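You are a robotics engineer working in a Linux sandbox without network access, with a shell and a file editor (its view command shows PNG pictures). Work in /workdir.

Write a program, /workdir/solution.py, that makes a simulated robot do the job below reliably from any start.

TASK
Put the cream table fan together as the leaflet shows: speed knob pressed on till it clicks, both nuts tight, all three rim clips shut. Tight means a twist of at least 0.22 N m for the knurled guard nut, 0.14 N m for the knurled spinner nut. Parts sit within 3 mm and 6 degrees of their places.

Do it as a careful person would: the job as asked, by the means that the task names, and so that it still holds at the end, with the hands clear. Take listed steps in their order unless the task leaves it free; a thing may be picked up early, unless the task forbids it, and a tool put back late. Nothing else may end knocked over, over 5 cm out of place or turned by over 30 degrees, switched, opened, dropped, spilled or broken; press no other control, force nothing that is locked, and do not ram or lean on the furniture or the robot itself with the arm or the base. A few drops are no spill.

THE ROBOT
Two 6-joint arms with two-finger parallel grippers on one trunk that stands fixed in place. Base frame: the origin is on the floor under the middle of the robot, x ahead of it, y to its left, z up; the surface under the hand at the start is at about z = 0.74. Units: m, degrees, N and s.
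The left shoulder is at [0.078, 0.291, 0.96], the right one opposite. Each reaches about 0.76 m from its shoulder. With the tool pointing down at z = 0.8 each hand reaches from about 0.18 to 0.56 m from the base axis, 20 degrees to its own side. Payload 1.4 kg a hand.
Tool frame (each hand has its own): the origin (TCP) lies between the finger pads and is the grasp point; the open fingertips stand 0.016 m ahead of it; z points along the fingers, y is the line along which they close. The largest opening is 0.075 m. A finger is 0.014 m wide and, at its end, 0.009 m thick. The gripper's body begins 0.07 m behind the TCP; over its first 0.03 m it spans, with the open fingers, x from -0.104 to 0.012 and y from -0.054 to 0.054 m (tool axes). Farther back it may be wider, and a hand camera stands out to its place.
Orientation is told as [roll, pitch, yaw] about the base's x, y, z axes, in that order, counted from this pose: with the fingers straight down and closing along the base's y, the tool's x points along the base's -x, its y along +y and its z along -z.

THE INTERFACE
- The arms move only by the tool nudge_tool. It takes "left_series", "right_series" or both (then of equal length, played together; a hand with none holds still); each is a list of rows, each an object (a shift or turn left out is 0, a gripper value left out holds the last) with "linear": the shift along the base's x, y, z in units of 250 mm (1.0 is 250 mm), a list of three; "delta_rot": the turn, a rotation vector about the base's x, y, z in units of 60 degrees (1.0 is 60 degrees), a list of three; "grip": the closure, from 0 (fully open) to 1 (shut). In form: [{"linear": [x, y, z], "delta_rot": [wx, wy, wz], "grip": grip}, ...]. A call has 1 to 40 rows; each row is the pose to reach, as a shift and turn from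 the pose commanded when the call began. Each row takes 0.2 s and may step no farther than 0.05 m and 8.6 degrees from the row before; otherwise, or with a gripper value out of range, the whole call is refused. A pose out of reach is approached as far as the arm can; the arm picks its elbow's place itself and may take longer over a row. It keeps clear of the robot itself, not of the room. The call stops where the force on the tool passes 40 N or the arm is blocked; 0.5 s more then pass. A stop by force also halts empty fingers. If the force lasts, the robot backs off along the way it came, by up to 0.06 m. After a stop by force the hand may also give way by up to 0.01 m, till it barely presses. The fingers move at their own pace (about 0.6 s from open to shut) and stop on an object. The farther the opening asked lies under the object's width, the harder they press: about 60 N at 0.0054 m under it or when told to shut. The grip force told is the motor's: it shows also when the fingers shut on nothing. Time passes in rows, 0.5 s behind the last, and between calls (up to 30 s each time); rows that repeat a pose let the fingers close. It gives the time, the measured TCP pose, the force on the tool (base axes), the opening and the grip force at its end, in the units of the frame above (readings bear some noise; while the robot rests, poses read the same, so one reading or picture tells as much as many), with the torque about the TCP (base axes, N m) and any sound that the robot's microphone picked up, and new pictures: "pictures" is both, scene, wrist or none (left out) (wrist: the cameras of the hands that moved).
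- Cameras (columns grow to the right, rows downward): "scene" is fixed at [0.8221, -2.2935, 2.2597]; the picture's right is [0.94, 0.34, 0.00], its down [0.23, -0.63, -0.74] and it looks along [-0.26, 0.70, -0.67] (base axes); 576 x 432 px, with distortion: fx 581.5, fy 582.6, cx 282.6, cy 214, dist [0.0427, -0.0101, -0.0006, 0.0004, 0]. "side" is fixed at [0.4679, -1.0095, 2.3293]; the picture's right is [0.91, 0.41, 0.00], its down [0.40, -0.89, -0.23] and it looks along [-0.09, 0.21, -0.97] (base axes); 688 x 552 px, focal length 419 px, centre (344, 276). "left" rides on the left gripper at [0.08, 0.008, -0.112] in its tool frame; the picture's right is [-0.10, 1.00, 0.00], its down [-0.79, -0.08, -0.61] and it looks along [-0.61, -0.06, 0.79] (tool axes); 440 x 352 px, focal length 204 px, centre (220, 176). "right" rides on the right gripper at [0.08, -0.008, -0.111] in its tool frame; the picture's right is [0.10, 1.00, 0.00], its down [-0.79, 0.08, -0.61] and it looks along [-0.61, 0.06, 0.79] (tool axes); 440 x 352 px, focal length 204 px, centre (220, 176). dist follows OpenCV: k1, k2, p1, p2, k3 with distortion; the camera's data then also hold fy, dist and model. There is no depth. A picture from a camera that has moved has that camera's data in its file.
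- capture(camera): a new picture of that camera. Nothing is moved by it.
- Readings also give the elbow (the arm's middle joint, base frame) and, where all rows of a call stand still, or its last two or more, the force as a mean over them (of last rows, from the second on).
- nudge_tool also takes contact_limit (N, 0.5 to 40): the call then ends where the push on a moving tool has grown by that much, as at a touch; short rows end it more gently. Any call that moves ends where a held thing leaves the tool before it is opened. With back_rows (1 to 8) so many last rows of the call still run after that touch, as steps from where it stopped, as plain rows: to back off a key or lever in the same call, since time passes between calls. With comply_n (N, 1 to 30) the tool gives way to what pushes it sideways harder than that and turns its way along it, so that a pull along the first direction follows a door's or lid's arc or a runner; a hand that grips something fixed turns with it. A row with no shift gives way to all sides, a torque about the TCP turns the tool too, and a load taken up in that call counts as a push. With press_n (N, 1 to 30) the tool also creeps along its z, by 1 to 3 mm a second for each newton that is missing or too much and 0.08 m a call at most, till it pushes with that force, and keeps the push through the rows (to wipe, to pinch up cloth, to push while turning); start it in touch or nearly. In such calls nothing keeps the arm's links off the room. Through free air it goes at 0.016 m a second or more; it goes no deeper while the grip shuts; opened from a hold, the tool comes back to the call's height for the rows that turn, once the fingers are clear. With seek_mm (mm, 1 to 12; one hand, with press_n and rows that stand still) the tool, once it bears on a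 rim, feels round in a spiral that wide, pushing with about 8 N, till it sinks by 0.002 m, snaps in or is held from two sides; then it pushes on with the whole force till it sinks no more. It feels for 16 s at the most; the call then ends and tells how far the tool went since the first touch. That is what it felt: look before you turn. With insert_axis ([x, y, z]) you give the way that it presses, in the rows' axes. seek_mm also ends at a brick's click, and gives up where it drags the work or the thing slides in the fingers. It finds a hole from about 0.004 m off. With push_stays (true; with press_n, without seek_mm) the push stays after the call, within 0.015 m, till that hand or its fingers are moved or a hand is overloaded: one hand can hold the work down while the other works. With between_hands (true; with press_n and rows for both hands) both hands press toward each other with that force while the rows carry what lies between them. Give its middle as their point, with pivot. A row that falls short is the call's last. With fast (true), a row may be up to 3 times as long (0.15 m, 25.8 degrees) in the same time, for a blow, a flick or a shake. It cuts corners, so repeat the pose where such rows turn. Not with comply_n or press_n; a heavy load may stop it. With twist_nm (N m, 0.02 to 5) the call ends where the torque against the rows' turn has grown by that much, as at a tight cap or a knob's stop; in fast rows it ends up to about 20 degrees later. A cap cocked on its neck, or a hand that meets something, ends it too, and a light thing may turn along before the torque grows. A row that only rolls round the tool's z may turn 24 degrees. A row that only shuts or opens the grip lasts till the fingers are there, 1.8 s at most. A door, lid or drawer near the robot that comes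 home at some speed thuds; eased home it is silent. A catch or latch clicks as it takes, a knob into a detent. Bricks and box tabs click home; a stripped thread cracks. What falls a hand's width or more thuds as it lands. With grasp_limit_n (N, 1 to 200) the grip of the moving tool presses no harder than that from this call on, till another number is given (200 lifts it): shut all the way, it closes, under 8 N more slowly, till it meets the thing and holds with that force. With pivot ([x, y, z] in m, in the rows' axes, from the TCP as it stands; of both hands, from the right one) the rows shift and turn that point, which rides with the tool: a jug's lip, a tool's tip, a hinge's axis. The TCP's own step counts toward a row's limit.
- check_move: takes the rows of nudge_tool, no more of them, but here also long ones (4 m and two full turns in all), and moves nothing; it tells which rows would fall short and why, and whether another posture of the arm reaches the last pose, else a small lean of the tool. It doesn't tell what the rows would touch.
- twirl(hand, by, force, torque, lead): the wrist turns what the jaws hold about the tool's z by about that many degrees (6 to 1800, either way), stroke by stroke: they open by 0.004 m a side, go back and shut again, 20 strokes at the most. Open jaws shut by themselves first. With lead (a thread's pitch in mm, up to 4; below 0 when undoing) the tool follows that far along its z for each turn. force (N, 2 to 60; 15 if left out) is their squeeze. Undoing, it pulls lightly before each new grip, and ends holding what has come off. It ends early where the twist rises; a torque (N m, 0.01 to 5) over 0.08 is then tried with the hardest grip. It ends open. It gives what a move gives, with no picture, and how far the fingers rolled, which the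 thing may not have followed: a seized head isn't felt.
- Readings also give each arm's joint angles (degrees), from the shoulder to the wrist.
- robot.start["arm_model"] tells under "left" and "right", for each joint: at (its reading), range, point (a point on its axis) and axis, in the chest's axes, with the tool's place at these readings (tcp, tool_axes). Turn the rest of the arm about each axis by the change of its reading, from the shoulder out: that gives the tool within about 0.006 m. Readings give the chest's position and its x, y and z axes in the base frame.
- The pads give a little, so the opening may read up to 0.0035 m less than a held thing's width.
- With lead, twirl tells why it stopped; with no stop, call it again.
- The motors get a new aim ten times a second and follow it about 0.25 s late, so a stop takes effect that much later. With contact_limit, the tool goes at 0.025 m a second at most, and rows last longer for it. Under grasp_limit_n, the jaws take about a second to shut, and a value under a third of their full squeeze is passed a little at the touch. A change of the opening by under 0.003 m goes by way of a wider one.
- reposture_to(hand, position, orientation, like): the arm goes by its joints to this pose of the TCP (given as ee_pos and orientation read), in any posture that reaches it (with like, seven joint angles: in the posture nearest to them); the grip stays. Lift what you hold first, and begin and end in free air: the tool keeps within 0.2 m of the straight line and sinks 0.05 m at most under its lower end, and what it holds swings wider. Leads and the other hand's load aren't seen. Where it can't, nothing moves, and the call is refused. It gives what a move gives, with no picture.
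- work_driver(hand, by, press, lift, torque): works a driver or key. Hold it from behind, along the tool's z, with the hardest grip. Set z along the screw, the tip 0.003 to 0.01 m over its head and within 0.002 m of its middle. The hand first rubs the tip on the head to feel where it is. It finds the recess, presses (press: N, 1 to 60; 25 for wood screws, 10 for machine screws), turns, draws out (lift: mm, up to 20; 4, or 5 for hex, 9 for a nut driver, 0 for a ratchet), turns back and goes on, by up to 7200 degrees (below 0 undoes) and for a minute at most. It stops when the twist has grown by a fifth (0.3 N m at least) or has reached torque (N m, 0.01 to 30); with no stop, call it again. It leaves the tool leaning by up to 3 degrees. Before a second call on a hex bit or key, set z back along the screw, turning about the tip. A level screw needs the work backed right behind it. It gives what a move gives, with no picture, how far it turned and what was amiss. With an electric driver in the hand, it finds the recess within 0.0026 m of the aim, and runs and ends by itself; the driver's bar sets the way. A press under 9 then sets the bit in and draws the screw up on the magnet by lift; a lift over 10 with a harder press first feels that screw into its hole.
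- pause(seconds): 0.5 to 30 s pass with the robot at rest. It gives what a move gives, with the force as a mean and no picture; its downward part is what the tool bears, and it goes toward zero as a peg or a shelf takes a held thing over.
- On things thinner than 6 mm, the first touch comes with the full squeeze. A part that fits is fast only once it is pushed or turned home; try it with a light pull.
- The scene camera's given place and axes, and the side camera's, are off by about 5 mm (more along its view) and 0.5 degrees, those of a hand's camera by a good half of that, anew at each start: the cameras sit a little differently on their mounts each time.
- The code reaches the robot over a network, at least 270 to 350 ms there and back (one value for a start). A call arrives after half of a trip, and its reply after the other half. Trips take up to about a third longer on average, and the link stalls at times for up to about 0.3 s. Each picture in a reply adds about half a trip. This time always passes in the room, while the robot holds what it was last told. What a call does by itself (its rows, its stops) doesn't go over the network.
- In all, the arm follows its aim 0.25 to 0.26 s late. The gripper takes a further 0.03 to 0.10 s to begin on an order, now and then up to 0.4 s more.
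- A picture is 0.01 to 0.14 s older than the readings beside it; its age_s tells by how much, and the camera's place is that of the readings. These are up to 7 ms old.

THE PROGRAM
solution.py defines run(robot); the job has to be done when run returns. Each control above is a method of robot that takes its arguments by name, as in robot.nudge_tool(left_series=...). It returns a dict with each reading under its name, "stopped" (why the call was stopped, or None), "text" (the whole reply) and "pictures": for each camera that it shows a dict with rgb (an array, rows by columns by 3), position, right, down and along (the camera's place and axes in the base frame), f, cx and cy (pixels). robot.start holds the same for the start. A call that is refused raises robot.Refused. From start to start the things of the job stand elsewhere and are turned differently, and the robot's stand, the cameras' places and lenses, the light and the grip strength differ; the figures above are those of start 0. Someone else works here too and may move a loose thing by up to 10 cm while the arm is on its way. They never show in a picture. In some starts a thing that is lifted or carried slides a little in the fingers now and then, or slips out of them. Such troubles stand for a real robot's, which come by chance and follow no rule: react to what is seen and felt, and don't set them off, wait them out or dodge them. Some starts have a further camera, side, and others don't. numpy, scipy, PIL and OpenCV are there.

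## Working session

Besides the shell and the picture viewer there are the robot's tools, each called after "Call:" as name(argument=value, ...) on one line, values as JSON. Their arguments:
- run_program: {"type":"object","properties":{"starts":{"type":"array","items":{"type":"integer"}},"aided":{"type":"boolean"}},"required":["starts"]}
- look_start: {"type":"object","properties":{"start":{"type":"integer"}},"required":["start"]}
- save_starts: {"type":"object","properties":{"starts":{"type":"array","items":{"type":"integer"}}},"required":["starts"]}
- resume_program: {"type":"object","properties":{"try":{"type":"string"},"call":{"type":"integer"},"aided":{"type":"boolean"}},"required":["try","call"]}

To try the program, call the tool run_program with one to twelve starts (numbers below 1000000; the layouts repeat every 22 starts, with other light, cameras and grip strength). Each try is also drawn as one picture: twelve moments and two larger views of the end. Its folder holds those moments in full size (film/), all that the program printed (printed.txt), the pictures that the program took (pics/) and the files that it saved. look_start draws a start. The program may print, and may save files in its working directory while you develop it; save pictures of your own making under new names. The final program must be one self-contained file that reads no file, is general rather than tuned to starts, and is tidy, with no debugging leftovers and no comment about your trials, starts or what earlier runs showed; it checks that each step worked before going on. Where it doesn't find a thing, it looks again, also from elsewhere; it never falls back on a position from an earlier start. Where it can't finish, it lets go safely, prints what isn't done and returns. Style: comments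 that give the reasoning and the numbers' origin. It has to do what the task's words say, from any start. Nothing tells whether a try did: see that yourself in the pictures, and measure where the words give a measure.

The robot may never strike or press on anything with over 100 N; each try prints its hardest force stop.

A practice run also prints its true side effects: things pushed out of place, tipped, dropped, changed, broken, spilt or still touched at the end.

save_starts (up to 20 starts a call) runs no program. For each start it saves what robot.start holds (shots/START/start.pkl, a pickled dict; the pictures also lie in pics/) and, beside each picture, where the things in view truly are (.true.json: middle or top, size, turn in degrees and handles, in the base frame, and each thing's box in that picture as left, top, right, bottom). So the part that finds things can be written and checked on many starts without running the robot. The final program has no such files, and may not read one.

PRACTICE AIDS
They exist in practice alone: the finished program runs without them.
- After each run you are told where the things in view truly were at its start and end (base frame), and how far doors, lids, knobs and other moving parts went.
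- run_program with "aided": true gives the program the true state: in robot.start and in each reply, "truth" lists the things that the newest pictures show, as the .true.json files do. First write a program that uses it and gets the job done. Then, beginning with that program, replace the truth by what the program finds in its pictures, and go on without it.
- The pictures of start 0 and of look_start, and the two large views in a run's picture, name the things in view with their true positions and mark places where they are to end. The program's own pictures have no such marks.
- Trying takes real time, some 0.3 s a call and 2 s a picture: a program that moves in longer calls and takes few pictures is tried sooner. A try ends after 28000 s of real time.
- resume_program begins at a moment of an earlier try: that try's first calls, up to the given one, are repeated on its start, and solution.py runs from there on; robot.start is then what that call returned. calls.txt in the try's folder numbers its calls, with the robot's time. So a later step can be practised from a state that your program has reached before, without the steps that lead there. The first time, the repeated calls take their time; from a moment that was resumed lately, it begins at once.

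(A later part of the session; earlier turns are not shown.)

```bash
cd /workdir && cat src/i_build.py; cat src/j_*.py 2>/dev/null
```

```text
# ---------------------------------------------------------------- putting the fan together

# Where each part's foot belongs, in the fan's frame.
KNOB_SEAT, REAR_SEAT, NUT_SEAT = STEM + 0.001 * UP, FACE * UP, 0.1507 * UP
PROPELLER_SEAT, SPINNER_SEAT, FRONT_SEAT = 0.169 * UP, 0.1945 * UP, 0.181 * UP
PROPELLER_CLEAR = SHAFT_TOP - PROPELLER_SEAT[2] + 0.016
FRONT_CLEAR = SPINNER_SEAT[2] + 0.019 - FRONT_SEAT[2] + 0.012     # over the spinner nut
KNUCKLE = np.array([0.0, 0.0, 0.010])       # a clip is pushed by this point inside the shut fingertips


def on_arc(angle, radius=0.0185):
    """A spot at an angle from straight below a clip's hinge. At this radius the fingertips meet the tab's end."""
    return radius * about([0, -1, 0], np.asarray(angle, float)) @ -UP


class Fitter(Carrier):
    """The leaflet's steps. Each may be run again after a failure, from wherever its part then is."""

    hanging = NO_LEAD   # the lag of the hand that last came down through free air with a part

    def seat_ease(self, part, seat, lift):
        """Each arm's ease at a seat. Leaning by over 40 degrees, a hand neither sees nor holds its part well."""
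        too_flat = 24 * np.maximum(self.holds[part].cost - 0.12, 0)
        pose = self.fan.at(seat), self.fan.pose[1]
        return {arm: self.ease_at(arm, part, pose, lift) - too_flat for arm in self.arms}

    def both_views(self, arm, watched):
        return [self.look(arm)] + ([self.look(self.other(arm))] if watched else [])

    def offset(self, part, seat):
        """How far a part is beside and above its seat."""
        off = relative(self.fan.pose, part.pose)[0] - seat
        return norm(off[:2]), off[2]

    def over(self, part, seat, height):
        """The tool pose that has the held part so high over its seat, which is a pose in the fan's frame."""
        return self.hand_for(part, raised(compose(self.fan.pose, seat), height))

    def bring(self, arm, seat, clear, gap):
        """Carry the held part over its seat at a clear height, and let it hang `gap` over the seat, true to the
        fan as both hands' cameras see the two. Returns whether the other hand found a place to watch from."""
        part = self.held(arm)
        self.travel(arm, self.over(part, seat, clear))
        target = self.fan.at(seat[0]) + gap * UP
        own = unit((target - self.camera(arm, *arm.pose())[0]) * [1, 1, 0])
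        # Seen from the side, and 35 degrees from above, which also shows what is inside the guard.
        watched = self.watch(self.other(arm), target, lambda sight: -np.abs(sight @ own) - np.abs(sight[:, 2] + 0.57),
                             through=[part, self.fan, self.rear])
        self.track_both(arm, watched)
        self.settle(arm, *self.over(part, seat, clear), within=0.0025)
        self.line(arm, *self.over(part, seat, gap), lead=self.lag(arm), step=0.006)
        self.align(arm, seat, gap, watched)
        return watched

    def track_both(self, arm, watched):
        views = self.both_views(arm, watched)
        self.track_fan(views)
        self.track_load(arm, views)

    def align(self, arm, seat, height, watched):
        """Look and correct till the held part hangs plumb over its seat."""
        part = self.held(arm)
        for _ in range(4):
            self.track_both(arm, watched)
            beside, above = self.offset(part, seat[0])
            askew = np.degrees(norm(rotvec(part.pose[1] @ (self.fan.pose[1] @ seat[1]).T)))
            off = max(beside, askew / 1500, abs(above - height) / 5)
            if off > 0.0006:
                self.settle(arm, *self.over(part, seat, height))
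            if off < 0.0015:
                break
        self.hanging = self.lag(arm)

    def pushing(self, push):
        """The lead with which a part that is let down bears on its seat with so many N."""
        return self.hanging[0] - push / STIFFNESS * UP, self.hanging[1]

    def lower(self, arm, seat, entry):
        """Let the held part down on its seat, which it meets at the height `entry`; returns how high it stays.

        From here on the fan guides the part, and correcting would only shove the fan."""
        part = self.held(arm)
        above = lambda: self.offset(part, seat[0])[1]
        if entry > 0.008:
            self.line(arm, *self.over(part, seat, entry - 0.006), lead=self.hanging, step=0.002)
            if above() > entry - 0.002:
                self.feel_in(arm, self.over(part, seat, entry - 0.006), self.hanging)
            if above() > entry - 0.002:
                return above()
        self.line(arm, *self.over(part, seat, 0), lead=self.pushing(1.5), step=0.003)
        if part is self.rear and above() > 0.002:     # it may stand on the pins
            rocked = seat[0], seat[1] @ spin(3 * np.sin(np.linspace(0, 4 * np.pi, 25)))
            self.trace(arm, *self.over(part, rocked, 0), lead=self.pushing(2.0), step=0.003)
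        return above()

    def feel_in(self, arm, pose, lead):
        """Circle a part that bears on a rim. The joints' friction swallows the first 3 mm of the circles."""
        share = np.linspace(0, 1, 40)
        radius = 0.0055 * np.minimum(np.minimum(4 * share, 0.5 + 0.6 * share), 8 * (1 - share))
        circles = pose[0] + radius[:, None] * heading(900 * share)
        self.trace(arm, circles, np.array([pose[1]] * len(circles)), lead=lead, step=0.003)

    def lift_off(self, arm, place, height):
        """Raise the held part from its place, with pulls too light to lift the fan; returns whether it came."""
        part = self.held(arm)
        seat = place, spin(part.yaw - self.fan.yaw) if part.tilt < 10 else relative(self.fan.pose, part.pose)[1]
        while self.offset(part, place)[1] < height - 0.003:
            before = self.offset(part, place)[1]
            self.line(arm, *self.over(part, seat, before + 0.013), lead=self.hanging, step=0.004)
            if self.offset(part, place)[1] < before + 0.003:
                return False
        return True

    def leave(self, arm, width=None):
        """Let go of a part on the fan."""
        part = self.held(arm)
        self.let_go(arm, width or part.grip.opening)
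        part.on_fan = relative(self.fan.pose, part.pose)

    def seated(self, part, seat, views, proud=0.0):
        """Whether pictures show a part on its seat, or at most `proud` over it.

        On its seat it is centred by its fit, so sideways the pictures need only rule out that it lies beside it."""
        self.track_fan(views)
        if not self.refit(part, views, [0.001, 0.001, 0.002, 2, 2, 3], FAR[2:]):
            return False
        beside, above = self.offset(part, seat)
        return beside < 0.004 and above < proud + 0.0022 and part.tilt < 4

    def put_on(self, part, place, period, clear, entry, proud=0.0):
        """Fetch a part and lower it on its place, which it meets at the height `entry`. It may stay `proud` over it."""
        plan = self.fetch(part, self.seat_ease(part, place, clear), period)
        arm, seat = plan.arm, (place, spin(plan.turned))
        watched = self.bring(arm, seat, clear, entry + 0.004)
        for _ in range(3):
            if self.lower(arm, seat, entry) < proud + 0.003:
                break
            if not self.lift_off(arm, place, entry + 0.004):
                self.line(arm, *self.over(part, seat, 0), lead=self.pushing(3.0), step=0.003)
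                break
            self.settle(arm, *self.over(part, seat, entry + 0.004), within=0.001)
            self.align(arm, seat, entry + 0.004, watched)
        else:
            raise Trouble(f"the {part.name} does not go on")
        self.leave(arm)
        self.draw_back(arm)
        if not self.seated(part, place, self.both_views(arm, watched), proud):
            raise Trouble(f"the {part.name} does not sit on its place")

    # ------------------------------------------------------------ knob

    def fit_knob(self):
        """Hang the knob on its stem, then press it home with the fingertips: held, it would be tilted and jam."""
        knob, top = self.knob, self.knob.height * UP
        if not (knob.on_fan and self.offset(knob, KNOB_SEAT)[1] < 0.006):
            self.sounds = ""
            self.put_on(knob, KNOB_SEAT, None, 0.03, STEM_TOP - KNOB_SEAT[2], 0.003)
        ways = []
        for arm in self.arms:
            R, ease = self.touches(arm, knob, knob.at(top))
            R, ease = R[ease > 0], ease[ease > 0]
            # The less the wrist has to be strained, the surer is the push's direction.
            strain = norm(arm.strain(arm.solve(knob.at(top) - lowest_tip(R), R)))
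            ways += [(mark, arm, axes) for mark, axes in zip(np.minimum(ease, 0.6) - 40 * strain, R)]
        if not ways:
            raise Trouble("no hand reaches the speed knob")
        _, arm, R = max(ways, key=lambda way: way[0])
        clicked = lambda: "snap" in self.sounds or "click" in self.sounds
        if not clicked():
            self.touch(arm, R, knob, top, 0.001, self.track_fan)
            for push in (5, 10, 15, 20, 25, 30):
                if not clicked():
                    self.lean_on(arm, push)
            self.lean_on(arm)
            self.line(arm, arm.pose()[0] + 0.025 * UP, R, step=0.008)
            self.seated(knob, KNOB_SEAT, [self.look(arm)])
        if not clicked():
            raise Trouble("the speed knob does not click")

    # ------------------------------------------------------------ rear guard and propeller

    def fit_rear_guard(self):
        if not self.rear.on_fan:
            self.look_ahead()
        self.put_on(self.rear, REAR_SEAT, 180, SHAFT_TOP - FACE + 0.015, BOSS_TOP - FACE)

    def later(self, question):
        """Answer a question about the time when the rear guard will be on the fan."""
        return self.supposing(self.rear, (self.fan.at(REAR_SEAT), self.fan.pose[1]), question)

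    def ends(self, part):
        """Each arm's ease in bringing a nut or the front guard to the fan."""
        if part is self.front:
            return self.later(lambda: self.seat_ease(part, FRONT_SEAT, FRONT_CLEAR))
        return self.later(lambda: self.stroke_ease(part, NUT_SEAT if part is self.nut else SPINNER_SEAT)[1])

    def shift(self, part, taken=lambda spot: False):
        """Move a part whose turn is still to come to where it is better to be had, and off the spots that are taken."""
        ends = self.ends(part)

        def worth(pose):
            return -1.0 if taken(pose[0]) else self.later(lambda: self.plan(part, pose, ends, part.period).mark)

        return self.relay(part, worth, ablest(ends))

    def make_room(self, part, worth, reach):
        """Move a later part off a spot where this one can be handed on; returns whether that was possible."""
        for other in (self.spinner, self.front):
            if other is not part and not other.on_fan:
                found = self.supposing(other, raised(other.pose, -1.0), lambda: self.plan_relay(part, worth, reach))
                if found and self.shift(other, lambda spot: norm(spot - found[1][0]) < part.span + other.span + 0.02):
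                    return True
        return False

    def fetch(self, part, ends, period):
        """Pick a part up with a grasp that also works at its goal, first bringing it nearer if need be."""
        def worth(pose):
            return self.plan(part, pose, ends, period).mark

        for _ in range(4):
            mark = worth(part.pose)
            moved = mark < Plan.GOOD and self.relay(part, worth, ablest(ends))
            if not moved and (mark or not self.make_room(part, worth, ablest(ends))):
                break
        plan = self.plan(part, part.pose, ends, period)
        if not plan.mark:
            if part.small:
                self.pick_out(part)
            raise Trouble(f"no hand could carry the {part.name} to the fan from where it was")
        self.pick(part, plan)
        return plan

    def propeller_marks(self):
        """A mark for where the propeller lies, and a function that gives such a mark for any spot.

        It is that of the carry to the fan; where a hand can at least pick it up and hand it on, it is up to 0.9."""
        part = self.propeller
        ends = self.later(lambda: self.seat_ease(part, PROPELLER_SEAT, PROPELLER_CLEAR))

        def worth(spot, turns=(-1, 0, 1)):      # a drag may turn it a little
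            starts = {arm: self.later(lambda: self.ease_at(arm, part, (spot, part.pose[1]))) for arm in self.arms}
            mark = min(best_of(self.pairing(arm, part, np.roll(at_start, turned, 1), ends[arm], None)
                               for arm, at_start in starts.items()).mark for turned in turns)
            mark = max(mark, 0.9 * max((ease * self.holds[part].allowed).max() for ease in starts.values()))
            # Of spots that are out of reach, the nearer are better.
            return mark or -4 * max(min(norm((spot - arm.shoulder)[:2]) for arm in self.arms) - 0.6, 0)

        return worth(part.p, [0]), worth

    def draw_propeller_near(self):
        """The propeller mostly lies too far away to be gripped by its hub; a blade is nearer."""
        for _ in range(6):
            mark, worth = self.propeller_marks()
            drag = mark < Plan.GOOD and self.plan_drag(worth)
            if not drag or drag.mark < mark + 0.05:
                return
            if not drag.in_the_way:
                self.drag(drag)
            elif not self.shift(drag.in_the_way[0], lambda spot: self.in_swath(drag.in_the_way[0], spot, drag.hubs)):
                return

    def look_ahead(self):
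        """The mounted rear guard overhangs the bench: first move the parts to which it would bar the way."""
        for nut in (self.nut, self.spinner):
            if self.later(lambda: max(self.ease_at(arm, nut, nut.pose).max() for arm in self.arms)) < 0.3:
                self.shift(nut)
        mark, worth = self.propeller_marks()
        if mark < 0.5:
            drag = self.later(lambda: self.plan_drag(worth))
            if not drag or drag.mark < 0.5:
                self.draw_propeller_near()

    def fit_propeller(self):
        if self.propeller.p[2] < TABLE + 0.005:
            self.draw_propeller_near()
        self.put_on(self.propeller, PROPELLER_SEAT, None, PROPELLER_CLEAR, SHAFT_TOP - PROPELLER_SEAT[2])

    # ------------------------------------------------------------ nuts

    def fit_guard_nut(self):
        self.screw_on(self.nut, NUT_SEAT, BOSS_TOP, 0.22)

    def fit_spinner(self):
        self.screw_on(self.spinner, SPINNER_SEAT, SHAFT_TOP, 0.14)

    def stroke_ease(self, nut, place):
        """The longest stroke (degrees) that a hand makes with ease, and each arm's ease for grasps that begin it."""
        above, down = self.seat_ease(nut, place, SHAFT_TOP - place[2] + 0.012), self.seat_ease(nut, place, 0.012)
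        for stroke in (100, 80, 60, 40):
            ends = {arm: np.min([above[arm]] + [np.roll(down[arm], k, 1) for k in range(stroke // 10 + 1)], 0)
                    for arm in self.arms}
< truncated lines 294-309 >
...step=0.002)
            self.park(self.other(arm))
            self.swing(arm, stroke, lead=(-0.003 * UP, np.eye(3)), swing=5, twist_nm=0.1)
            if not self.lift_off(arm, seat[0], clear):
                return self.lean_on(arm)
        raise Trouble(f"the thread does not take the {nut.name}")

    def regrip(self, arm, nut, row, azimuth, force, lead):
        """Swing the open hand back round a nut on the fan, and grip it there.

        The joints' friction is the same at each stroke: returns the lead that will make up for it next time."""
        centre = np.r_[self.fan.p[:2], nut.p[2]], np.eye(3)
        now = bearing(arm.pose()[1][:, 1]) - 90
        p, R = compose(centre, pinch(np.linspace(azimuth - wrap(azimuth - now), azimuth, 30)[1:], LEANS[row], 0.0035))
        self.trace(arm, p, R, lead=lead)
        lead = self.lag(arm)
        if norm(arm.pose()[0] - p[-1]) > 0.0018:
            self.settle(arm, p[-1], R[-1], within=0.0015)
        self.grip(arm, 0, force, self.holds[nut].width)
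        if not self.holds[nut].fills(arm.width):
            nut.strayed = True
            raise Trouble(f"the fingers did not get hold of the {nut.name}")
        return lead

    def measure_nut(self, arm, nut, place):
        """How high over its seat a nut is on its thread: as the hand's camera shows it, or else as reckoned."""
        views = [self.look(arm)]
        self.track_fan(views)
        self.place(nut, (np.r_[self.fan.p[:2], nut.p[2]], np.eye(3)))
        self.refit(nut, views, [0.0005, 0.0005, 0.002, 1, 1, 0])
        return self.offset(nut, place)[1]

    def screw_on(self, nut, place, top, tight):
        """Run a nut down its thread in strokes, and tighten it to well over `tight` (N m)."""
        clear, opening = SHAFT_TOP - place[2] + 0.012, self.holds[nut].width + 0.012
        stroke, ends = self.stroke_ease(nut, place)
        if nut.on_fan:
            plan = best_of(self.pairing(arm, nut, ease, ease, 360) for arm, ease in ends.items())
            if not plan.mark:
                raise Trouble(f"no hand can turn the {nut.name}")
            arm, azimuth = plan.arm, self.fan.yaw + TURNS[plan.way]
            grasp = compose((np.r_[self.fan.p[:2], nut.p[2]], np.eye(3)), pinch(azimuth, LEANS[plan.row], 0.0035))
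            self.send(arm, raised(grasp, clear - 0.01), opening)
            self.track_fan([self.look(arm)])
            self.line(arm, *grasp, step=0.01)
        else:
            plan = self.fetch(nut, ends, None)
            arm, azimuth = plan.arm, self.fan.yaw + TURNS[plan.way] + plan.turned
            self.start_nut(arm, (place, spin(plan.turned)), top, stroke, clear)
            self.leave(arm, opening)
        # Both threads have a pitch of 1.25 mm, so 10 mm of them take 8 turns.
        snug, lead, above = 0, NO_LEAD, 0.0     # snug: how many strokes on end have stopped on their twist
        for count in range(int(11 * 360 / stroke)):
            if snug or count % 4 == 0:
                above = self.measure_nut(arm, nut, place)
            if snug and above < 0.0015 * snug:
                self.regrip(arm, nut, plan.row, azimuth, 50, lead)
                # Pushing down keeps the fan from turning along. Slow rows keep the stop from coming late.
                self.lean_on(arm, 4.0)
                reply = self.swing(arm, min(stroke, 50), push=4.0, swing=1.5, twist_nm=1.6 * tight)
                self.let_go(arm, opening)
                if "torque" in (reply["stopped"] or ""):
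                    self.draw_back(arm)
                    if self.measure_nut(arm, nut, place) < 0.003:
                        return
                    raise Trouble(f"the {nut.name} has jammed above its seat")
                snug = min(snug, 1)
            else:
                lead = self.regrip(arm, nut, plan.row, azimuth, 20, lead)
                pace = 7 if above > 0.003 else 5
                reply = self.swing(arm, stroke, lead=(-0.0005 * UP, np.eye(3)), swing=pace, twist_nm=0.075)
                snug = snug + 1 if "torque" in (reply["stopped"] or "") else 0
                self.grip(arm, opening)
                self.place(nut, raised(nut.pose, -0.00125 * stroke / 360 * (not snug)))
        raise Trouble(f"the {nut.name} does not get tight")

    # ------------------------------------------------------------ front guard and clips

    def fit_front_guard(self):
        self.put_on(self.front, FRONT_SEAT, 120, FRONT_CLEAR, 0.006)

    def find_clips(self):
        """See how the front guard is turned: from above and as far as can be from outside the cage hides the least."""
        views = []
        for arm in self.arms:
            self.park(self.other(arm))
            for clip in CLIP_TURNS:
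                hinge, outward = self.front.at(spin(clip) @ HINGE), self.front.pose[1] @ heading(clip)
                if self.watch(arm, hinge, lambda sight: -2 * np.abs(sight[:, 2] + 0.75) - sight @ outward,
                              through=[self.front, self.rear]):
                    views.append(self.look(arm))
        if not (views and self.refit(self.front, views, [0.003, 0.003, 0.001, 1, 1, 0], FAR[2:])):
            raise Trouble("the front guard is not to be seen on the fan")
        self.track_clips(views, 66)
        # The guard sits on the rear one, so the fan is wherever the guard is; its base tells how it is turned.
        seen = self.front.pose
        guess = seen[0] - FRONT_SEAT, self.fan.pose[1]
        found = fit(self.fan.shape, views, guess, [0.001, 0.001, 0.001, 0, 0, 3], FAR[2:], self.covers(self.fan))
        self.place(self.fan, found.pose if found.support > THERE else guess)
        self.place(self.front, seen)

    def is_shut(self, clip):
        """Whether a hand sees a clip shut. It may also rest on the rim, at 15 to 25 degrees, and only a look along
        the rim tells the two apart."""
        hinge, outward = self.front.at(spin(clip) @ HINGE), self.front.pose[1] @ heading(clip)
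        for dip in (0.1, 0.35):     # in case something blue stands behind it
            for arm in sorted(self.arms, key=lambda arm: abs(unit(hinge - arm.shoulder) @ outward)):
                self.park(self.other(arm))
                if self.watch(arm, hinge, lambda sight: -4 * np.abs(sight @ outward) - 2 * np.abs(sight[:, 2] + dip),
                              (0.13, 0.16, 0.2, 0.25), [self.front, self.rear]):
                    view = self.look(arm)
                    angle, alike = tab_angle(view, self.front.pose, clip, self.blue_covers())
                    # A tab in plain sight is alike by 0.6 to 0.85, and a hidden one by under 0.4.
                    if alike > 0.5 and abs(unit(hinge - view.p) @ outward) < 0.35:
                        return angle < 10
        return False

    def turn_front(self, degrees):
        """Turn the front guard on the rim, by its cap."""
        guard, hold = self.front, self.holds[self.front]
        ends = self.seat_ease(guard, FRONT_SEAT, 0.025)
        # The grasp has to work 10 degrees to either side as well.
        plan = best_of(self.pairing(arm, guard, np.roll(ease, 1, 1), np.minimum(ease, np.roll(ease, 2, 1)), 360)
                       for arm, ease in ends.items())
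        if not plan.mark:
            raise Trouble("no hand can turn the front guard")
        arm = plan.arm
        grasp = lambda height: raised(compose((guard.p, self.fan.pose[1]), hold.pose(plan.row, plan.way - 1)), height)
        self.send(arm, grasp(0.025), hold.opening)
        self.line(arm, *grasp(0.005), step=0.01)
        self.settle(arm, *grasp(0), within=0.001)
        self.grip(arm, 0, 20, hold.width)
        self.swing(arm, -degrees, lead=self.lag(arm), swing=2)
        self.let_go(arm, hold.opening)
        self.place(guard, (guard.p, guard.pose[1] @ spin(degrees)))
        self.draw_back(arm)

    def square_front(self):
        """See that the front guard has a clip at the fan's back, as in the leaflet."""
        for _ in range(4):
            self.find_clips()
            askew = wrap(self.front.yaw - self.fan.yaw, 120)
            if abs(askew) < 2.5:
                return
            self.turn_front(-askew)
        raise Trouble("the front guard stays turned off its place")

    def by_clip(self, clip, R, spot):
        """Where the TCP is when the fingertips stand at a spot, which counts from a clip's hinge (x outward)."""
        return self.front.at((HINGE + spot) @ spin(clip).T) - apply(R, KNUCKLE)

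    def pusher(self, arm, clip):
        """The tool axes with which a hand best pushes a clip shut, and a mark for them."""
        azimuth, lean, roll = grid(self.facing(arm, self.front.p) + np.arange(-120, 121, 10.0),
                                   np.arange(0, 91, 10.0), np.arange(-90, 91, 45.0))
        R = tool(azimuth, lean, roll)
        dome = self.front.bodies[:-len(CLIP_TURNS)]
        obstacles = self.known_obstacles(arm, [self.front])
        obstacles += [self.clutter, lambda points: self.front.distance(points, dome)]
        margin, room = np.full(len(R), 99.0), np.full(len(R), 1.0)
        for spot in (on_arc(150, 0.045), on_arc(150), on_arc(90), on_arc(35, 0.016), on_arc(60, 0.04)):
            q = arm.solve(self.by_clip(clip, R, spot), R)
            margin = np.minimum(margin, arm.margin(q))
            good = (margin > 5) & (room > 0.001)
            centres, radii = arm_balls(arm, q[good], 0)
            behind = np.r_[np.tile(FINGER_POINTS[:, 2], 2) < 0.004, np.ones(len(radii) - FINGER_COUNT, bool)]
            room[good] = np.minimum(room[good], clearance(obstacles, centres[:, behind], radii[behind]))
        inward = unit(-self.front.pose[1] @ heading(clip) - UP)
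        marks = 2 + R[:, :, 2] @ inward + 60 * np.minimum(room, 0.012) + np.minimum(margin, 20) / 40
        marks = (marks - 0.001 * np.abs(roll)) * ((margin > 5) & (room > 0.001))
        return marks.max(), arm, R[marks.argmax()]

    def push_clip(self, clip, reach):
        """Swing a clip down with the shut fingertips, and press it in till they are `reach` outside its hinge.

        It takes 1 to 2 N. They meet the shut clip at 9 mm; 11 mm more begin to shove the fan."""
        mark, arm, R = max((self.pusher(arm, clip) for arm in self.arms), key=lambda way: way[0])
        if not mark:
            raise Trouble("no hand reaches one of the clips")
        at = lambda spot: self.by_clip(clip, R, spot)
        self.send(arm, (at(on_arc(150, 0.045)), R), 0.0)
        views = [self.look(arm)]    # the last push may have turned the guard
        if self.refit(self.front, views, [0.0015, 0.0015, 0.0007, 0, 0, 0]):
            self.track_clips(views, 12)
        self.line(arm, at(on_arc(150, 0.025)), R, step=0.01)
        self.settle(arm, at(on_arc(150)), R, within=0.001)
        shift, swing = self.lag(arm)
        for angles in np.array_split(np.linspace(150, 45, 22)[1:], 3):
            self.trace(arm, at(on_arc(angles)), np.array([R] * len(angles)), lead=(shift, swing), step=0.003)
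        for spot in np.linspace(on_arc(45), [reach, 0, on_arc(45)[2]], 4)[1:]:
            # Where its joints turn back a stretched arm sinks by up to 7 mm, which would take it past the tab's end.
            shift = shift + 0.7 * np.maximum(at(spot) - arm.pose()[0], 0) * UP
            self.trace(arm, at(spot)[None], R[None], lead=(shift, swing), step=0.003)
        self.line(arm, at(on_arc(60, 0.04)), R, step=0.01)

    def shut_clips(self):
        self.square_front()
        open_clips = CLIP_TURNS
        for reach in (0.004, 0.001, -0.002):
            for clip in open_clips:
                self.push_clip(clip, reach)
            self.square_front()
            open_clips = [clip for clip in CLIP_TURNS if not self.is_shut(clip)]
            if not open_clips:
                return
        raise Trouble("a clip stays open")

    # ------------------------------------------------------------ failures

    def clear_hands(self):
        """Put back what a hand still holds, or leave it on the fan if it is fast there, and park both."""
        for arm in self.arms:
            part = self.held(arm)
            if part:
                self.park(self.other(arm))
            if part and norm((part.p - self.fan.at(STEM if part is self.knob else UP))[:2]) < 0.01:
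                place = relative(self.fan.pose, part.pose)[0]
                if not self.lift_off(arm, place, (STEM_TOP + 0.01 if part is self.knob else 0.225) - place[2]):
                    self.leave(arm)
                    self.draw_back(arm)
        for arm in sorted(self.arms, key=lambda arm: self.held(arm) is not None):
            if self.held(arm):
                self.put_back(arm)
            elif 0.002 < arm.width and arm.gripping:
                self.let_go(arm, min(OPEN, arm.width + 0.02))
                self.draw_back(arm)
            self.park(arm)
            # After a stop at speed the robot's aim is not where the hand was read. At rest here it is, to 3 mm.
            if norm(arm.aim[0] - arm.read[0]) > 0.006:
                arm.aim = arm.read

    def recover(self, thing):
        """Find a thing if it has strayed, and set it on its foot if it has toppled."""
        for _ in range(5):
            if thing.strayed:
                self.find_again(thing)
            if thing.tilt < 45 or not thing.small:
                return
            self.pick_out(thing)
        raise Trouble(f"the {thing.name} does not stay upright")

    def persist(self, step, tries=9):
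        """Do a step; after a failure clear the hands, find what has strayed, and do it again."""
        for attempt in range(tries):
            try:
                if attempt:
                    self.clear_hands()
                for thing in self.things:
                    self.recover(thing)
                return step()
            except Trouble as why:
                print(f"{step.__name__}: {why}")
                trouble = why
                if self.last_pick:
                    self.last_pick[0].shun(self.last_pick[1])
                for arm in self.arms:       # better a shaky reach than none
                    arm.reserve *= 0.5 if attempt > 2 else 1
        raise trouble


def run(robot):
    fitter = Fitter(robot)
    steps = [("the speed knob", fitter.fit_knob), ("the rear guard", fitter.fit_rear_guard),
             ("the guard nut", fitter.fit_guard_nut), ("the propeller", fitter.fit_propeller),
             ("the spinner nut", fitter.fit_spinner), ("the front guard", fitter.fit_front_guard),
             ("the rim clips", fitter.shut_clips)]
    try:
        fitter.take_stock()
        while steps:
            fitter.persist(steps[0][1])
            steps.pop(0)
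        print("The fan is put together.")
    except Trouble as why:
        print(f"Giving up: {why}. Not done: {', '.join(name for name, _ in steps)}.")
    for _ in range(3):
        try:
            return fitter.clear_hands()
        except Trouble as why:
            print(f"Clearing the hands: {why}")
```

```bash
cd /workdir && sed -n 290,312p src/i_build.py; cat src/a_base.py
```

```text
        above, down = self.seat_ease(nut, place, SHAFT_TOP - place[2] + 0.012), self.seat_ease(nut, place, 0.012)
        for stroke in (100, 80, 60, 40):
            ends = {arm: np.min([above[arm]] + [np.roll(down[arm], k, 1) for k in range(stroke // 10 + 1)], 0)
                    for arm in self.arms}
            if max(ease.max() for ease in ends.values()) > 0.4:
                break
        return stroke, ends

    def swing(self, arm, degrees, **options):
        """Turn the hand clockwise about the fan's shaft, which is how both threads tighten."""
        p, R = arm.pose()
        turns = spin(np.linspace(0, -degrees, 30)[1:])
        return self.trace(arm, self.fan.p + turns @ (p - self.fan.p), turns @ R, **options)

    def start_nut(self, arm, seat, top, stroke, clear):
        """Set the held nut on its thread and turn it till a light pull shows that the thread has taken it."""
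        nut, entry = self.held(arm), top - seat[0][2]
        for _ in range(4):
            self.bring(arm, seat, clear, entry + 0.004)
            self.line(arm, *self.over(nut, seat, entry - 0.004), lead=self.pushing(1.0), step=0.002)
            self.park(self.other(arm))
            self.swing(arm, stroke, lead=(-0.003 * UP, np.eye(3)), swing=5, twist_nm=0.1)
            if not self.lift_off(arm, seat[0], clear):
"""Put the cream table fan together as its leaflet shows.

The leaflet's order is: speed knob, rear guard, guard nut, propeller, spinner nut, front guard, rim clips.

1. Both hands look round. Their pictures calibrate the arms, whose readings are degrees off, and show the fan,
   its parts and whatever else stands on the bench.
2. Each part is picked up with a grasp that also works at its seat; one that lies badly is first moved nearer.
3. Over the seat, both hands' cameras line the part up with the fan before it is let down.
4. Each step is checked: the knob by its click, the nuts by their twist and height, the rest by pictures. After a
   failure the hands are cleared, what has strayed is sought again, and the step is repeated.

Lengths are in m. A pose is a pair of a point and a matrix of axes, in the base frame unless told otherwise.
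"""

from functools import lru_cache
from itertools import product

import cv2
import numpy as np
from scipy import ndimage, sparse
from scipy.spatial import cKDTree
from scipy.spatial.distance import cdist
from scipy.spatial.transform import Rotation

HANDS = ("left", "right")
UP = np.array([0.0, 0.0, 1.0])
TABLE = 0.74                        # height of the bench, from the task
DOWN = np.diag([-1.0, 1.0, -1.0])   # tool axes at orientation [0, 0, 0]
OPEN = 0.075                        # widest opening of the fingers
REAL_JOINTS = [0, 1, 3, 4, 5, 6]    # the readings list a third joint that does not move


class Trouble(Exception):
    """A step that cannot be done."""


# ---------------------------------------------------------------- geometry

def norm(v):
    return np.linalg.norm(v, axis=-1)


def unit(v):
    return np.asarray(v) / np.maximum(norm(v), 1e-12)[..., None]


def turn(rotvec):
    """Rotation matrices of rotation vectors (radians)."""
    rotvec = np.asarray(rotvec, float)
    return Rotation.from_rotvec(rotvec.reshape(-1, 3)).as_matrix().reshape(rotvec.shape + (3,))


def rotvec(R):
    return Rotation.from_matrix(np.reshape(R, (-1, 3, 3))).as_rotvec().reshape(np.shape(R)[:-1])


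def about(axis, degrees):
    return turn(np.radians(degrees)[..., None] * np.asarray(axis, float))


def spin(degrees):
    return about(UP, np.asarray(degrees, float))


def inverse(R):
    return np.swapaxes(R, -1, -2)


def apply(R, v):
    return np.einsum("...ij,...j->...i", R, v)


def wrap(degrees, period=360.0):
    return (degrees + period / 2) % period - period / 2


def bearing(v):
    v = np.asarray(v)
    return np.degrees(np.arctan2(v[..., 1], v[..., 0]))


def heading(degrees):
    a = np.radians(degrees)
    return np.stack([np.cos(a), np.sin(a), np.zeros_like(a)], -1)


def angle_about(axis, u, v):
    """Signed angle (radians) that takes u to v round the axis."""
    return np.arctan2(np.cross(u, v) @ axis, (u * v).sum(-1) - (u @ axis) * (v @ axis))


def relative(frame, pose):
    """A pose, told in a frame."""
    return frame[1].T @ (pose[0] - frame[0]), frame[1].T @ pose[1]


def compose(frame, pose):
    return frame[0] + apply(frame[1], pose[0]), frame[1] @ pose[1]


def raised(pose, height):
    return pose[0] + height * UP, pose[1]


def grid(*axes):
    """All combinations of the axes' values, as one flat array for each axis."""
    return [values.ravel() for values in np.meshgrid(*axes, indexing="ij")]


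def tool(azimuth, lean, roll=0.0):
    """Tool axes: fingers leaning from straight down towards an azimuth, then rolled."""
    return spin(azimuth) @ about([0, -1, 0], np.asarray(lean, float)) @ DOWN @ spin(roll)


# ---------------------------------------------------------------- arms

class Chain:
    """Geometry of a six-joint arm, given at the joint angles `home`."""

    def __init__(self, home, limits, points, axes, tcp, frame):
        self.home, self.limits, self.points, self.axes, self.tcp, self.frame = home, limits, points, axes, tcp, frame

    def moved(self, shift, R):
        return Chain(self.home, self.limits, self.points @ R.T + shift, self.axes @ R.T,
                     R @ self.tcp + shift, R @ self.frame)

    def forward(self, q):
        """TCP, tool axes, and each joint's point and axis, for any stack of joint angles."""
        R, t = np.broadcast_to(np.eye(3), q.shape[:-1] + (3, 3)), np.zeros(q.shape[:-1] + (3,))
        points, axes = [], []
        for i in range(6):
            points.append(R @ self.points[i] + t)
            axes.append(R @ self.axes[i])
            R = R @ turn((q[..., i] - self.home[i])[..., None] * self.axes[i])
            t = points[-1] - R @ self.points[i]
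        return R @ self.tcp + t, R @ self.frame, np.stack(points, -2), np.stack(axes, -2)

    def solve(self, p, R):
        """Joint angles (elbow up) for any stack of poses; NaN where out of reach.

        Joints 2 to 4 are parallel and joints 5 and 6 meet in a point that lies in the
        arm's plane, so the angles follow one after the other."""
        P, A = self.points, self.axes
        normal, z0 = A[1], self.frame[:, 2]
        wrist0 = P[5] + A[5] * ((P[4] - P[5]) @ A[5])
        wrist = p + R @ (self.frame.T @ (wrist0 - self.tcp))
        d1 = angle_about(A[0], np.cross(normal, UP), wrist - P[0])
        undo = turn(-d1[..., None] * A[0])
        wrist, R = apply(undo, wrist - P[0]) + P[0], undo @ R
        side = np.sign(np.cross(normal, z0) @ A[4])
        pitch = angle_about(normal, A[4], side * np.cross(normal, R[..., 2]))
        pitched = turn(pitch[..., None] * normal)
        R = inverse(pitched) @ R
        d5 = angle_about(A[4], z0, R[..., 2])
        d6 = angle_about(A[5], self.frame[:, 0], apply(turn(-d5[..., None] * A[4]), R[..., 0]))
        span = wrist + pitched @ (P[3] - wrist0) - P[1]
        upper, fore = P[2] - P[1], P[3] - P[2]
        bend = (norm(span) ** 2 - upper @ upper - fore @ fore) / (2 * norm(upper) * norm(fore))
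        d3 = np.arccos(np.clip(bend, -1, 1)) - angle_about(normal, upper, fore)
        d2 = angle_about(normal, upper + turn(d3[..., None] * normal) @ fore, span)
        q = self.home + np.stack([d1, d2, d3, pitch - d2 - d3, d5, d6], -1)
        middle = self.limits.mean(1)
        q = middle + wrap(q - middle, 2 * np.pi)
        return np.where((np.abs(bend) < 1)[..., None], q, np.nan)


class Arm:
    """One arm: its readings, and the errors that separate them from the truth."""

    # Rough masses (kg) of the links behind joints 2 to 6; they only shape the sag,
    # whose size is calibrated.
    MASSES = (1.3, 0.9, 0.4, 0.4, 0.7)
    # The errors: 6 joint zeros (rad); the camera's shift (m) and turn (rad) on its mount; the sag
    # of joints 2 to 4 (rad per N m); the shoulder's shift and turn on the trunk.
    EXPECTED = np.r_[np.zeros(12), np.radians([0.05, 0.13, 0.33]), np.zeros(6)]
    SPREAD = np.r_[np.radians([2, 0.5, 0.5, 2, 2, 2]), [0.004] * 3, np.radians([0.25] * 3),
                   np.radians([0.015, 0.05, 0.08]), [0.0015] * 3, np.radians([0.3] * 3)]
    # Play in the gears (rad): the upright first joint trails its motor, the wrist
    # joints hang to the side that gravity pulls them to.
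    TRAIL = np.radians(0.11)
    HANG = np.radians([0, 0, 0, 0.2, 0.25, 0])
    # N m per rad by which a joint's command lies beyond it, from the force that is read in pushes.
    SPRINGS = np.array([80.0, 80.0, 80.0, 10.0, 10.0, 10.0])

    def __init__(self, start, name):
        model = start["arm_model"][name]
        self.name = name
        self.side = 1 if name == "left" else -1
        self.told = Chain(np.radians(model["at"])[REAL_JOINTS], np.radians(model["range"])[REAL_JOINTS],
                          np.array(model["point"])[REAL_JOINTS], unit(np.array(model["axis"])[REAL_JOINTS]),
                          np.array(model["tcp"]), turn(rotvec(np.array(model["tool_axes"]).T))
                          ).moved(np.array(start["chest position"]), np.array(start["chest axes"]).T)
        self.levelled = self.told       # the same arm, once the trunk's own lean is known
        self.q = self.told.home.copy()  # joint readings
        self.trailing = 0.0             # side of the first joint's play, -1 to 1
        self.reserve = 0.0              # reach that is left unused, once the arm has shaken at a stretch
        self.set_errors(self.EXPECTED)

    def set_errors(self, errors):
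        self.errors = errors.copy()
        self.shoulder = self.levelled.points[0]
        R = turn(errors[18:21])
        chain = self.levelled.moved(errors[15:18] + self.shoulder - R @ self.shoulder, R)
        self.forward, self.solve = chain.forward, chain.solve

    def slack(self, q):
        """How much farther (m) the wrist would reach with the elbow straight."""
        P, A = self.told.points, self.told.axes
        upper, fore = P[2] - P[1], P[3] - P[2]
        bend = q[..., 2] - self.told.home[2] + angle_about(A[1], upper, fore)
        return np.nan_to_num((norm(upper) + norm(fore)) * (1 - np.cos(bend / 2)), nan=-1.0)

    def margin(self, q):
        """Degrees by which true joint angles keep from the nearest limit (-99 where out of reach).

        The straight arm is a limit too: each mm of slack beyond the reserve counts as 1.5 degrees."""
        read = q - self.errors[:6]
        room = np.degrees(np.minimum(read - self.told.limits[:, 0], self.told.limits[:, 1] - read))
        return np.nan_to_num(np.minimum(room.min(-1), 1500 * (self.slack(q) - self.reserve)), nan=-99.0)

    def weight(self, q):
        """Torque of gravity about each joint."""
        _, R, P, A = self.told.forward(q)
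        middles = ((P[..., 1, :] + P[..., 2, :]) / 2, (P[..., 2, :] + P[..., 3, :]) / 2,
                   P[..., 3, :], P[..., 4, :], P[..., 5, :] + 0.03 * R[..., 2])
        torque = np.zeros(q.shape)
        for link, (middle, mass) in enumerate(zip(middles, self.MASSES), 1):
            moment = np.cross(middle[..., None, :] - P, -9.8 * mass * UP)
            torque[..., :link + 1] += (moment * A).sum(-1)[..., :link + 1]
        return torque

    def strain(self, q):
        """How far the joints' commands must lie beyond q for the fingertips to push straight down with 1 N."""
        p, R, P, A = self.forward(q)
        return -np.cross(A, (p + 0.016 * R[..., 2])[..., None, :] - P)[..., 2] / self.SPRINGS

    def bias(self, q, trailing):
        """What the true joint angles have beyond the readings q."""
        torque = self.weight(q)
        bias = self.errors[:6] + self.HANG * np.tanh(torque / 0.1)
        bias[..., 0] -= self.TRAIL * trailing
        bias[..., 1:4] += self.errors[12:15] * torque[..., 1:4]
        return bias

    def correct(self, q, trailing, p, R):
        """True pose of something on the hand that is read at p, R."""
        p0, R0 = self.told.forward(q)[:2]
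        p1, R1 = self.forward(q + self.bias(q, trailing))[:2]
        return p1 + R1 @ R0.T @ (p - p0), R1 @ R0.T @ R

    def note(self, reply):
        """Take over the readings of a reply."""
        axes = Rotation.from_euler("xyz", reply[self.name + "_orientation"], degrees=True).as_matrix() @ DOWN
        self.read = np.array(reply[self.name + "_ee_pos"]), axes
        q = np.radians(reply[self.name + "_joint angles"])[REAL_JOINTS]
        finer = self.told.solve(*self.read)     # the pose is told more finely than the angles
        if np.abs(finer - q).max() < 0.02:
            q = finer
        self.trailing = float(np.clip(self.trailing + (q[0] - self.q[0]) / self.TRAIL, -1, 1))
        self.q = q
        self.width = reply[self.name + "_grip_width"]
        self.gripping = reply[self.name + "_grasp_force"] > 5

    def pose(self):
        """True pose of the tool."""
        return self.correct(self.q, self.trailing, *self.read)

    def joints(self):
        """True joint angles."""
        return self.q + self.bias(self.q, self.trailing)

    def reading_for(self, q):
        """The poses that are read when the true joint angles are q."""
        near = q - self.bias(q - self.errors[:6], self.trailing)
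        return self.told.forward(q - self.bias(near, self.trailing))[:2]


# ---------------------------------------------------------------- cameras

class View:
    """A picture of a hand's camera, with the camera's true place."""

    def __init__(self, arm, picture, other):
        self.arm, self.q, self.trailing = arm, arm.q.copy(), arm.trailing
        self.width, self.read_tool = arm.width, arm.read
        self.others = hand_solids(other.pose(), other.width)
        self.rgb = np.asarray(picture["rgb"])[..., :3]
        self.f = picture["f"]
        # The data count from a pixel's corner, the arrays from its middle.
        self.centre = np.array([picture["cx"], picture["cy"]]) - 0.5
        axes = np.array([picture["right"], picture["down"], picture["along"]]).T
        self.read = np.array(picture["position"], float), turn(rotvec(axes))
        self.p, self.R = self.modelled()
        self._levels = self._covered = None

    def modelled(self):
        """The camera's place as the arm's readings and errors give it."""
        p, R = self.arm.correct(self.q, self.trailing, *self.read)
        hand = R @ self.read[1].T @ self.read_tool[1]
        return p + hand @ self.arm.errors[6:9], turn(hand @ self.arm.errors[9:12]) @ R

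    def tool(self):
        """The tool's pose that goes with the camera's place."""
        p, R = self.arm.correct(self.q, self.trailing, *self.read_tool)
        eye, axes = self.modelled()
        return self.p + self.R @ axes.T @ (p - eye), self.R @ axes.T @ R

    def match_up(self, seen, true):
        """Move the camera so that what it shows at one pose comes to be at another."""
        self.p, self.R = compose(true, relative(seen, (self.p, self.R)))

    def levels(self):
        if self._levels is None:
            self._levels = cv2.GaussianBlur(self.rgb.astype(np.float32), (0, 0), 0.5)
        return self._levels

    def covered(self):
        if self._covered is None:
            self._covered = gripper_mask(self, 2)
        return self._covered

    def hidden(self, covers):
        """Pixels that the hands or some convex solids cover."""
        mask = self.covered().astype(np.uint8)
        for solid in list(covers) + self.others:
            if ((solid - self.p) @ self.R[:, 2]).min() > 0.03:
                cv2.fillConvexPoly(mask, cv2.convexHull(self.project(solid).round().astype(np.int32)), 1)
        return mask > 0

    def project(self, points):
        local = (points - self.p) @ self.R
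        return self.f * local[..., :2] / np.maximum(local[..., 2:], 1e-3) + self.centre

    def rays(self, pixels):
        flat = (np.asarray(pixels, float) - self.centre) / self.f
        return unit(np.concatenate([flat, np.ones_like(flat[..., :1])], -1) @ self.R.T)

    def on_plane(self, pixels, z):
        rays = self.rays(pixels)
        return self.p + rays * ((z - self.p[2]) / rays[..., 2:])
```

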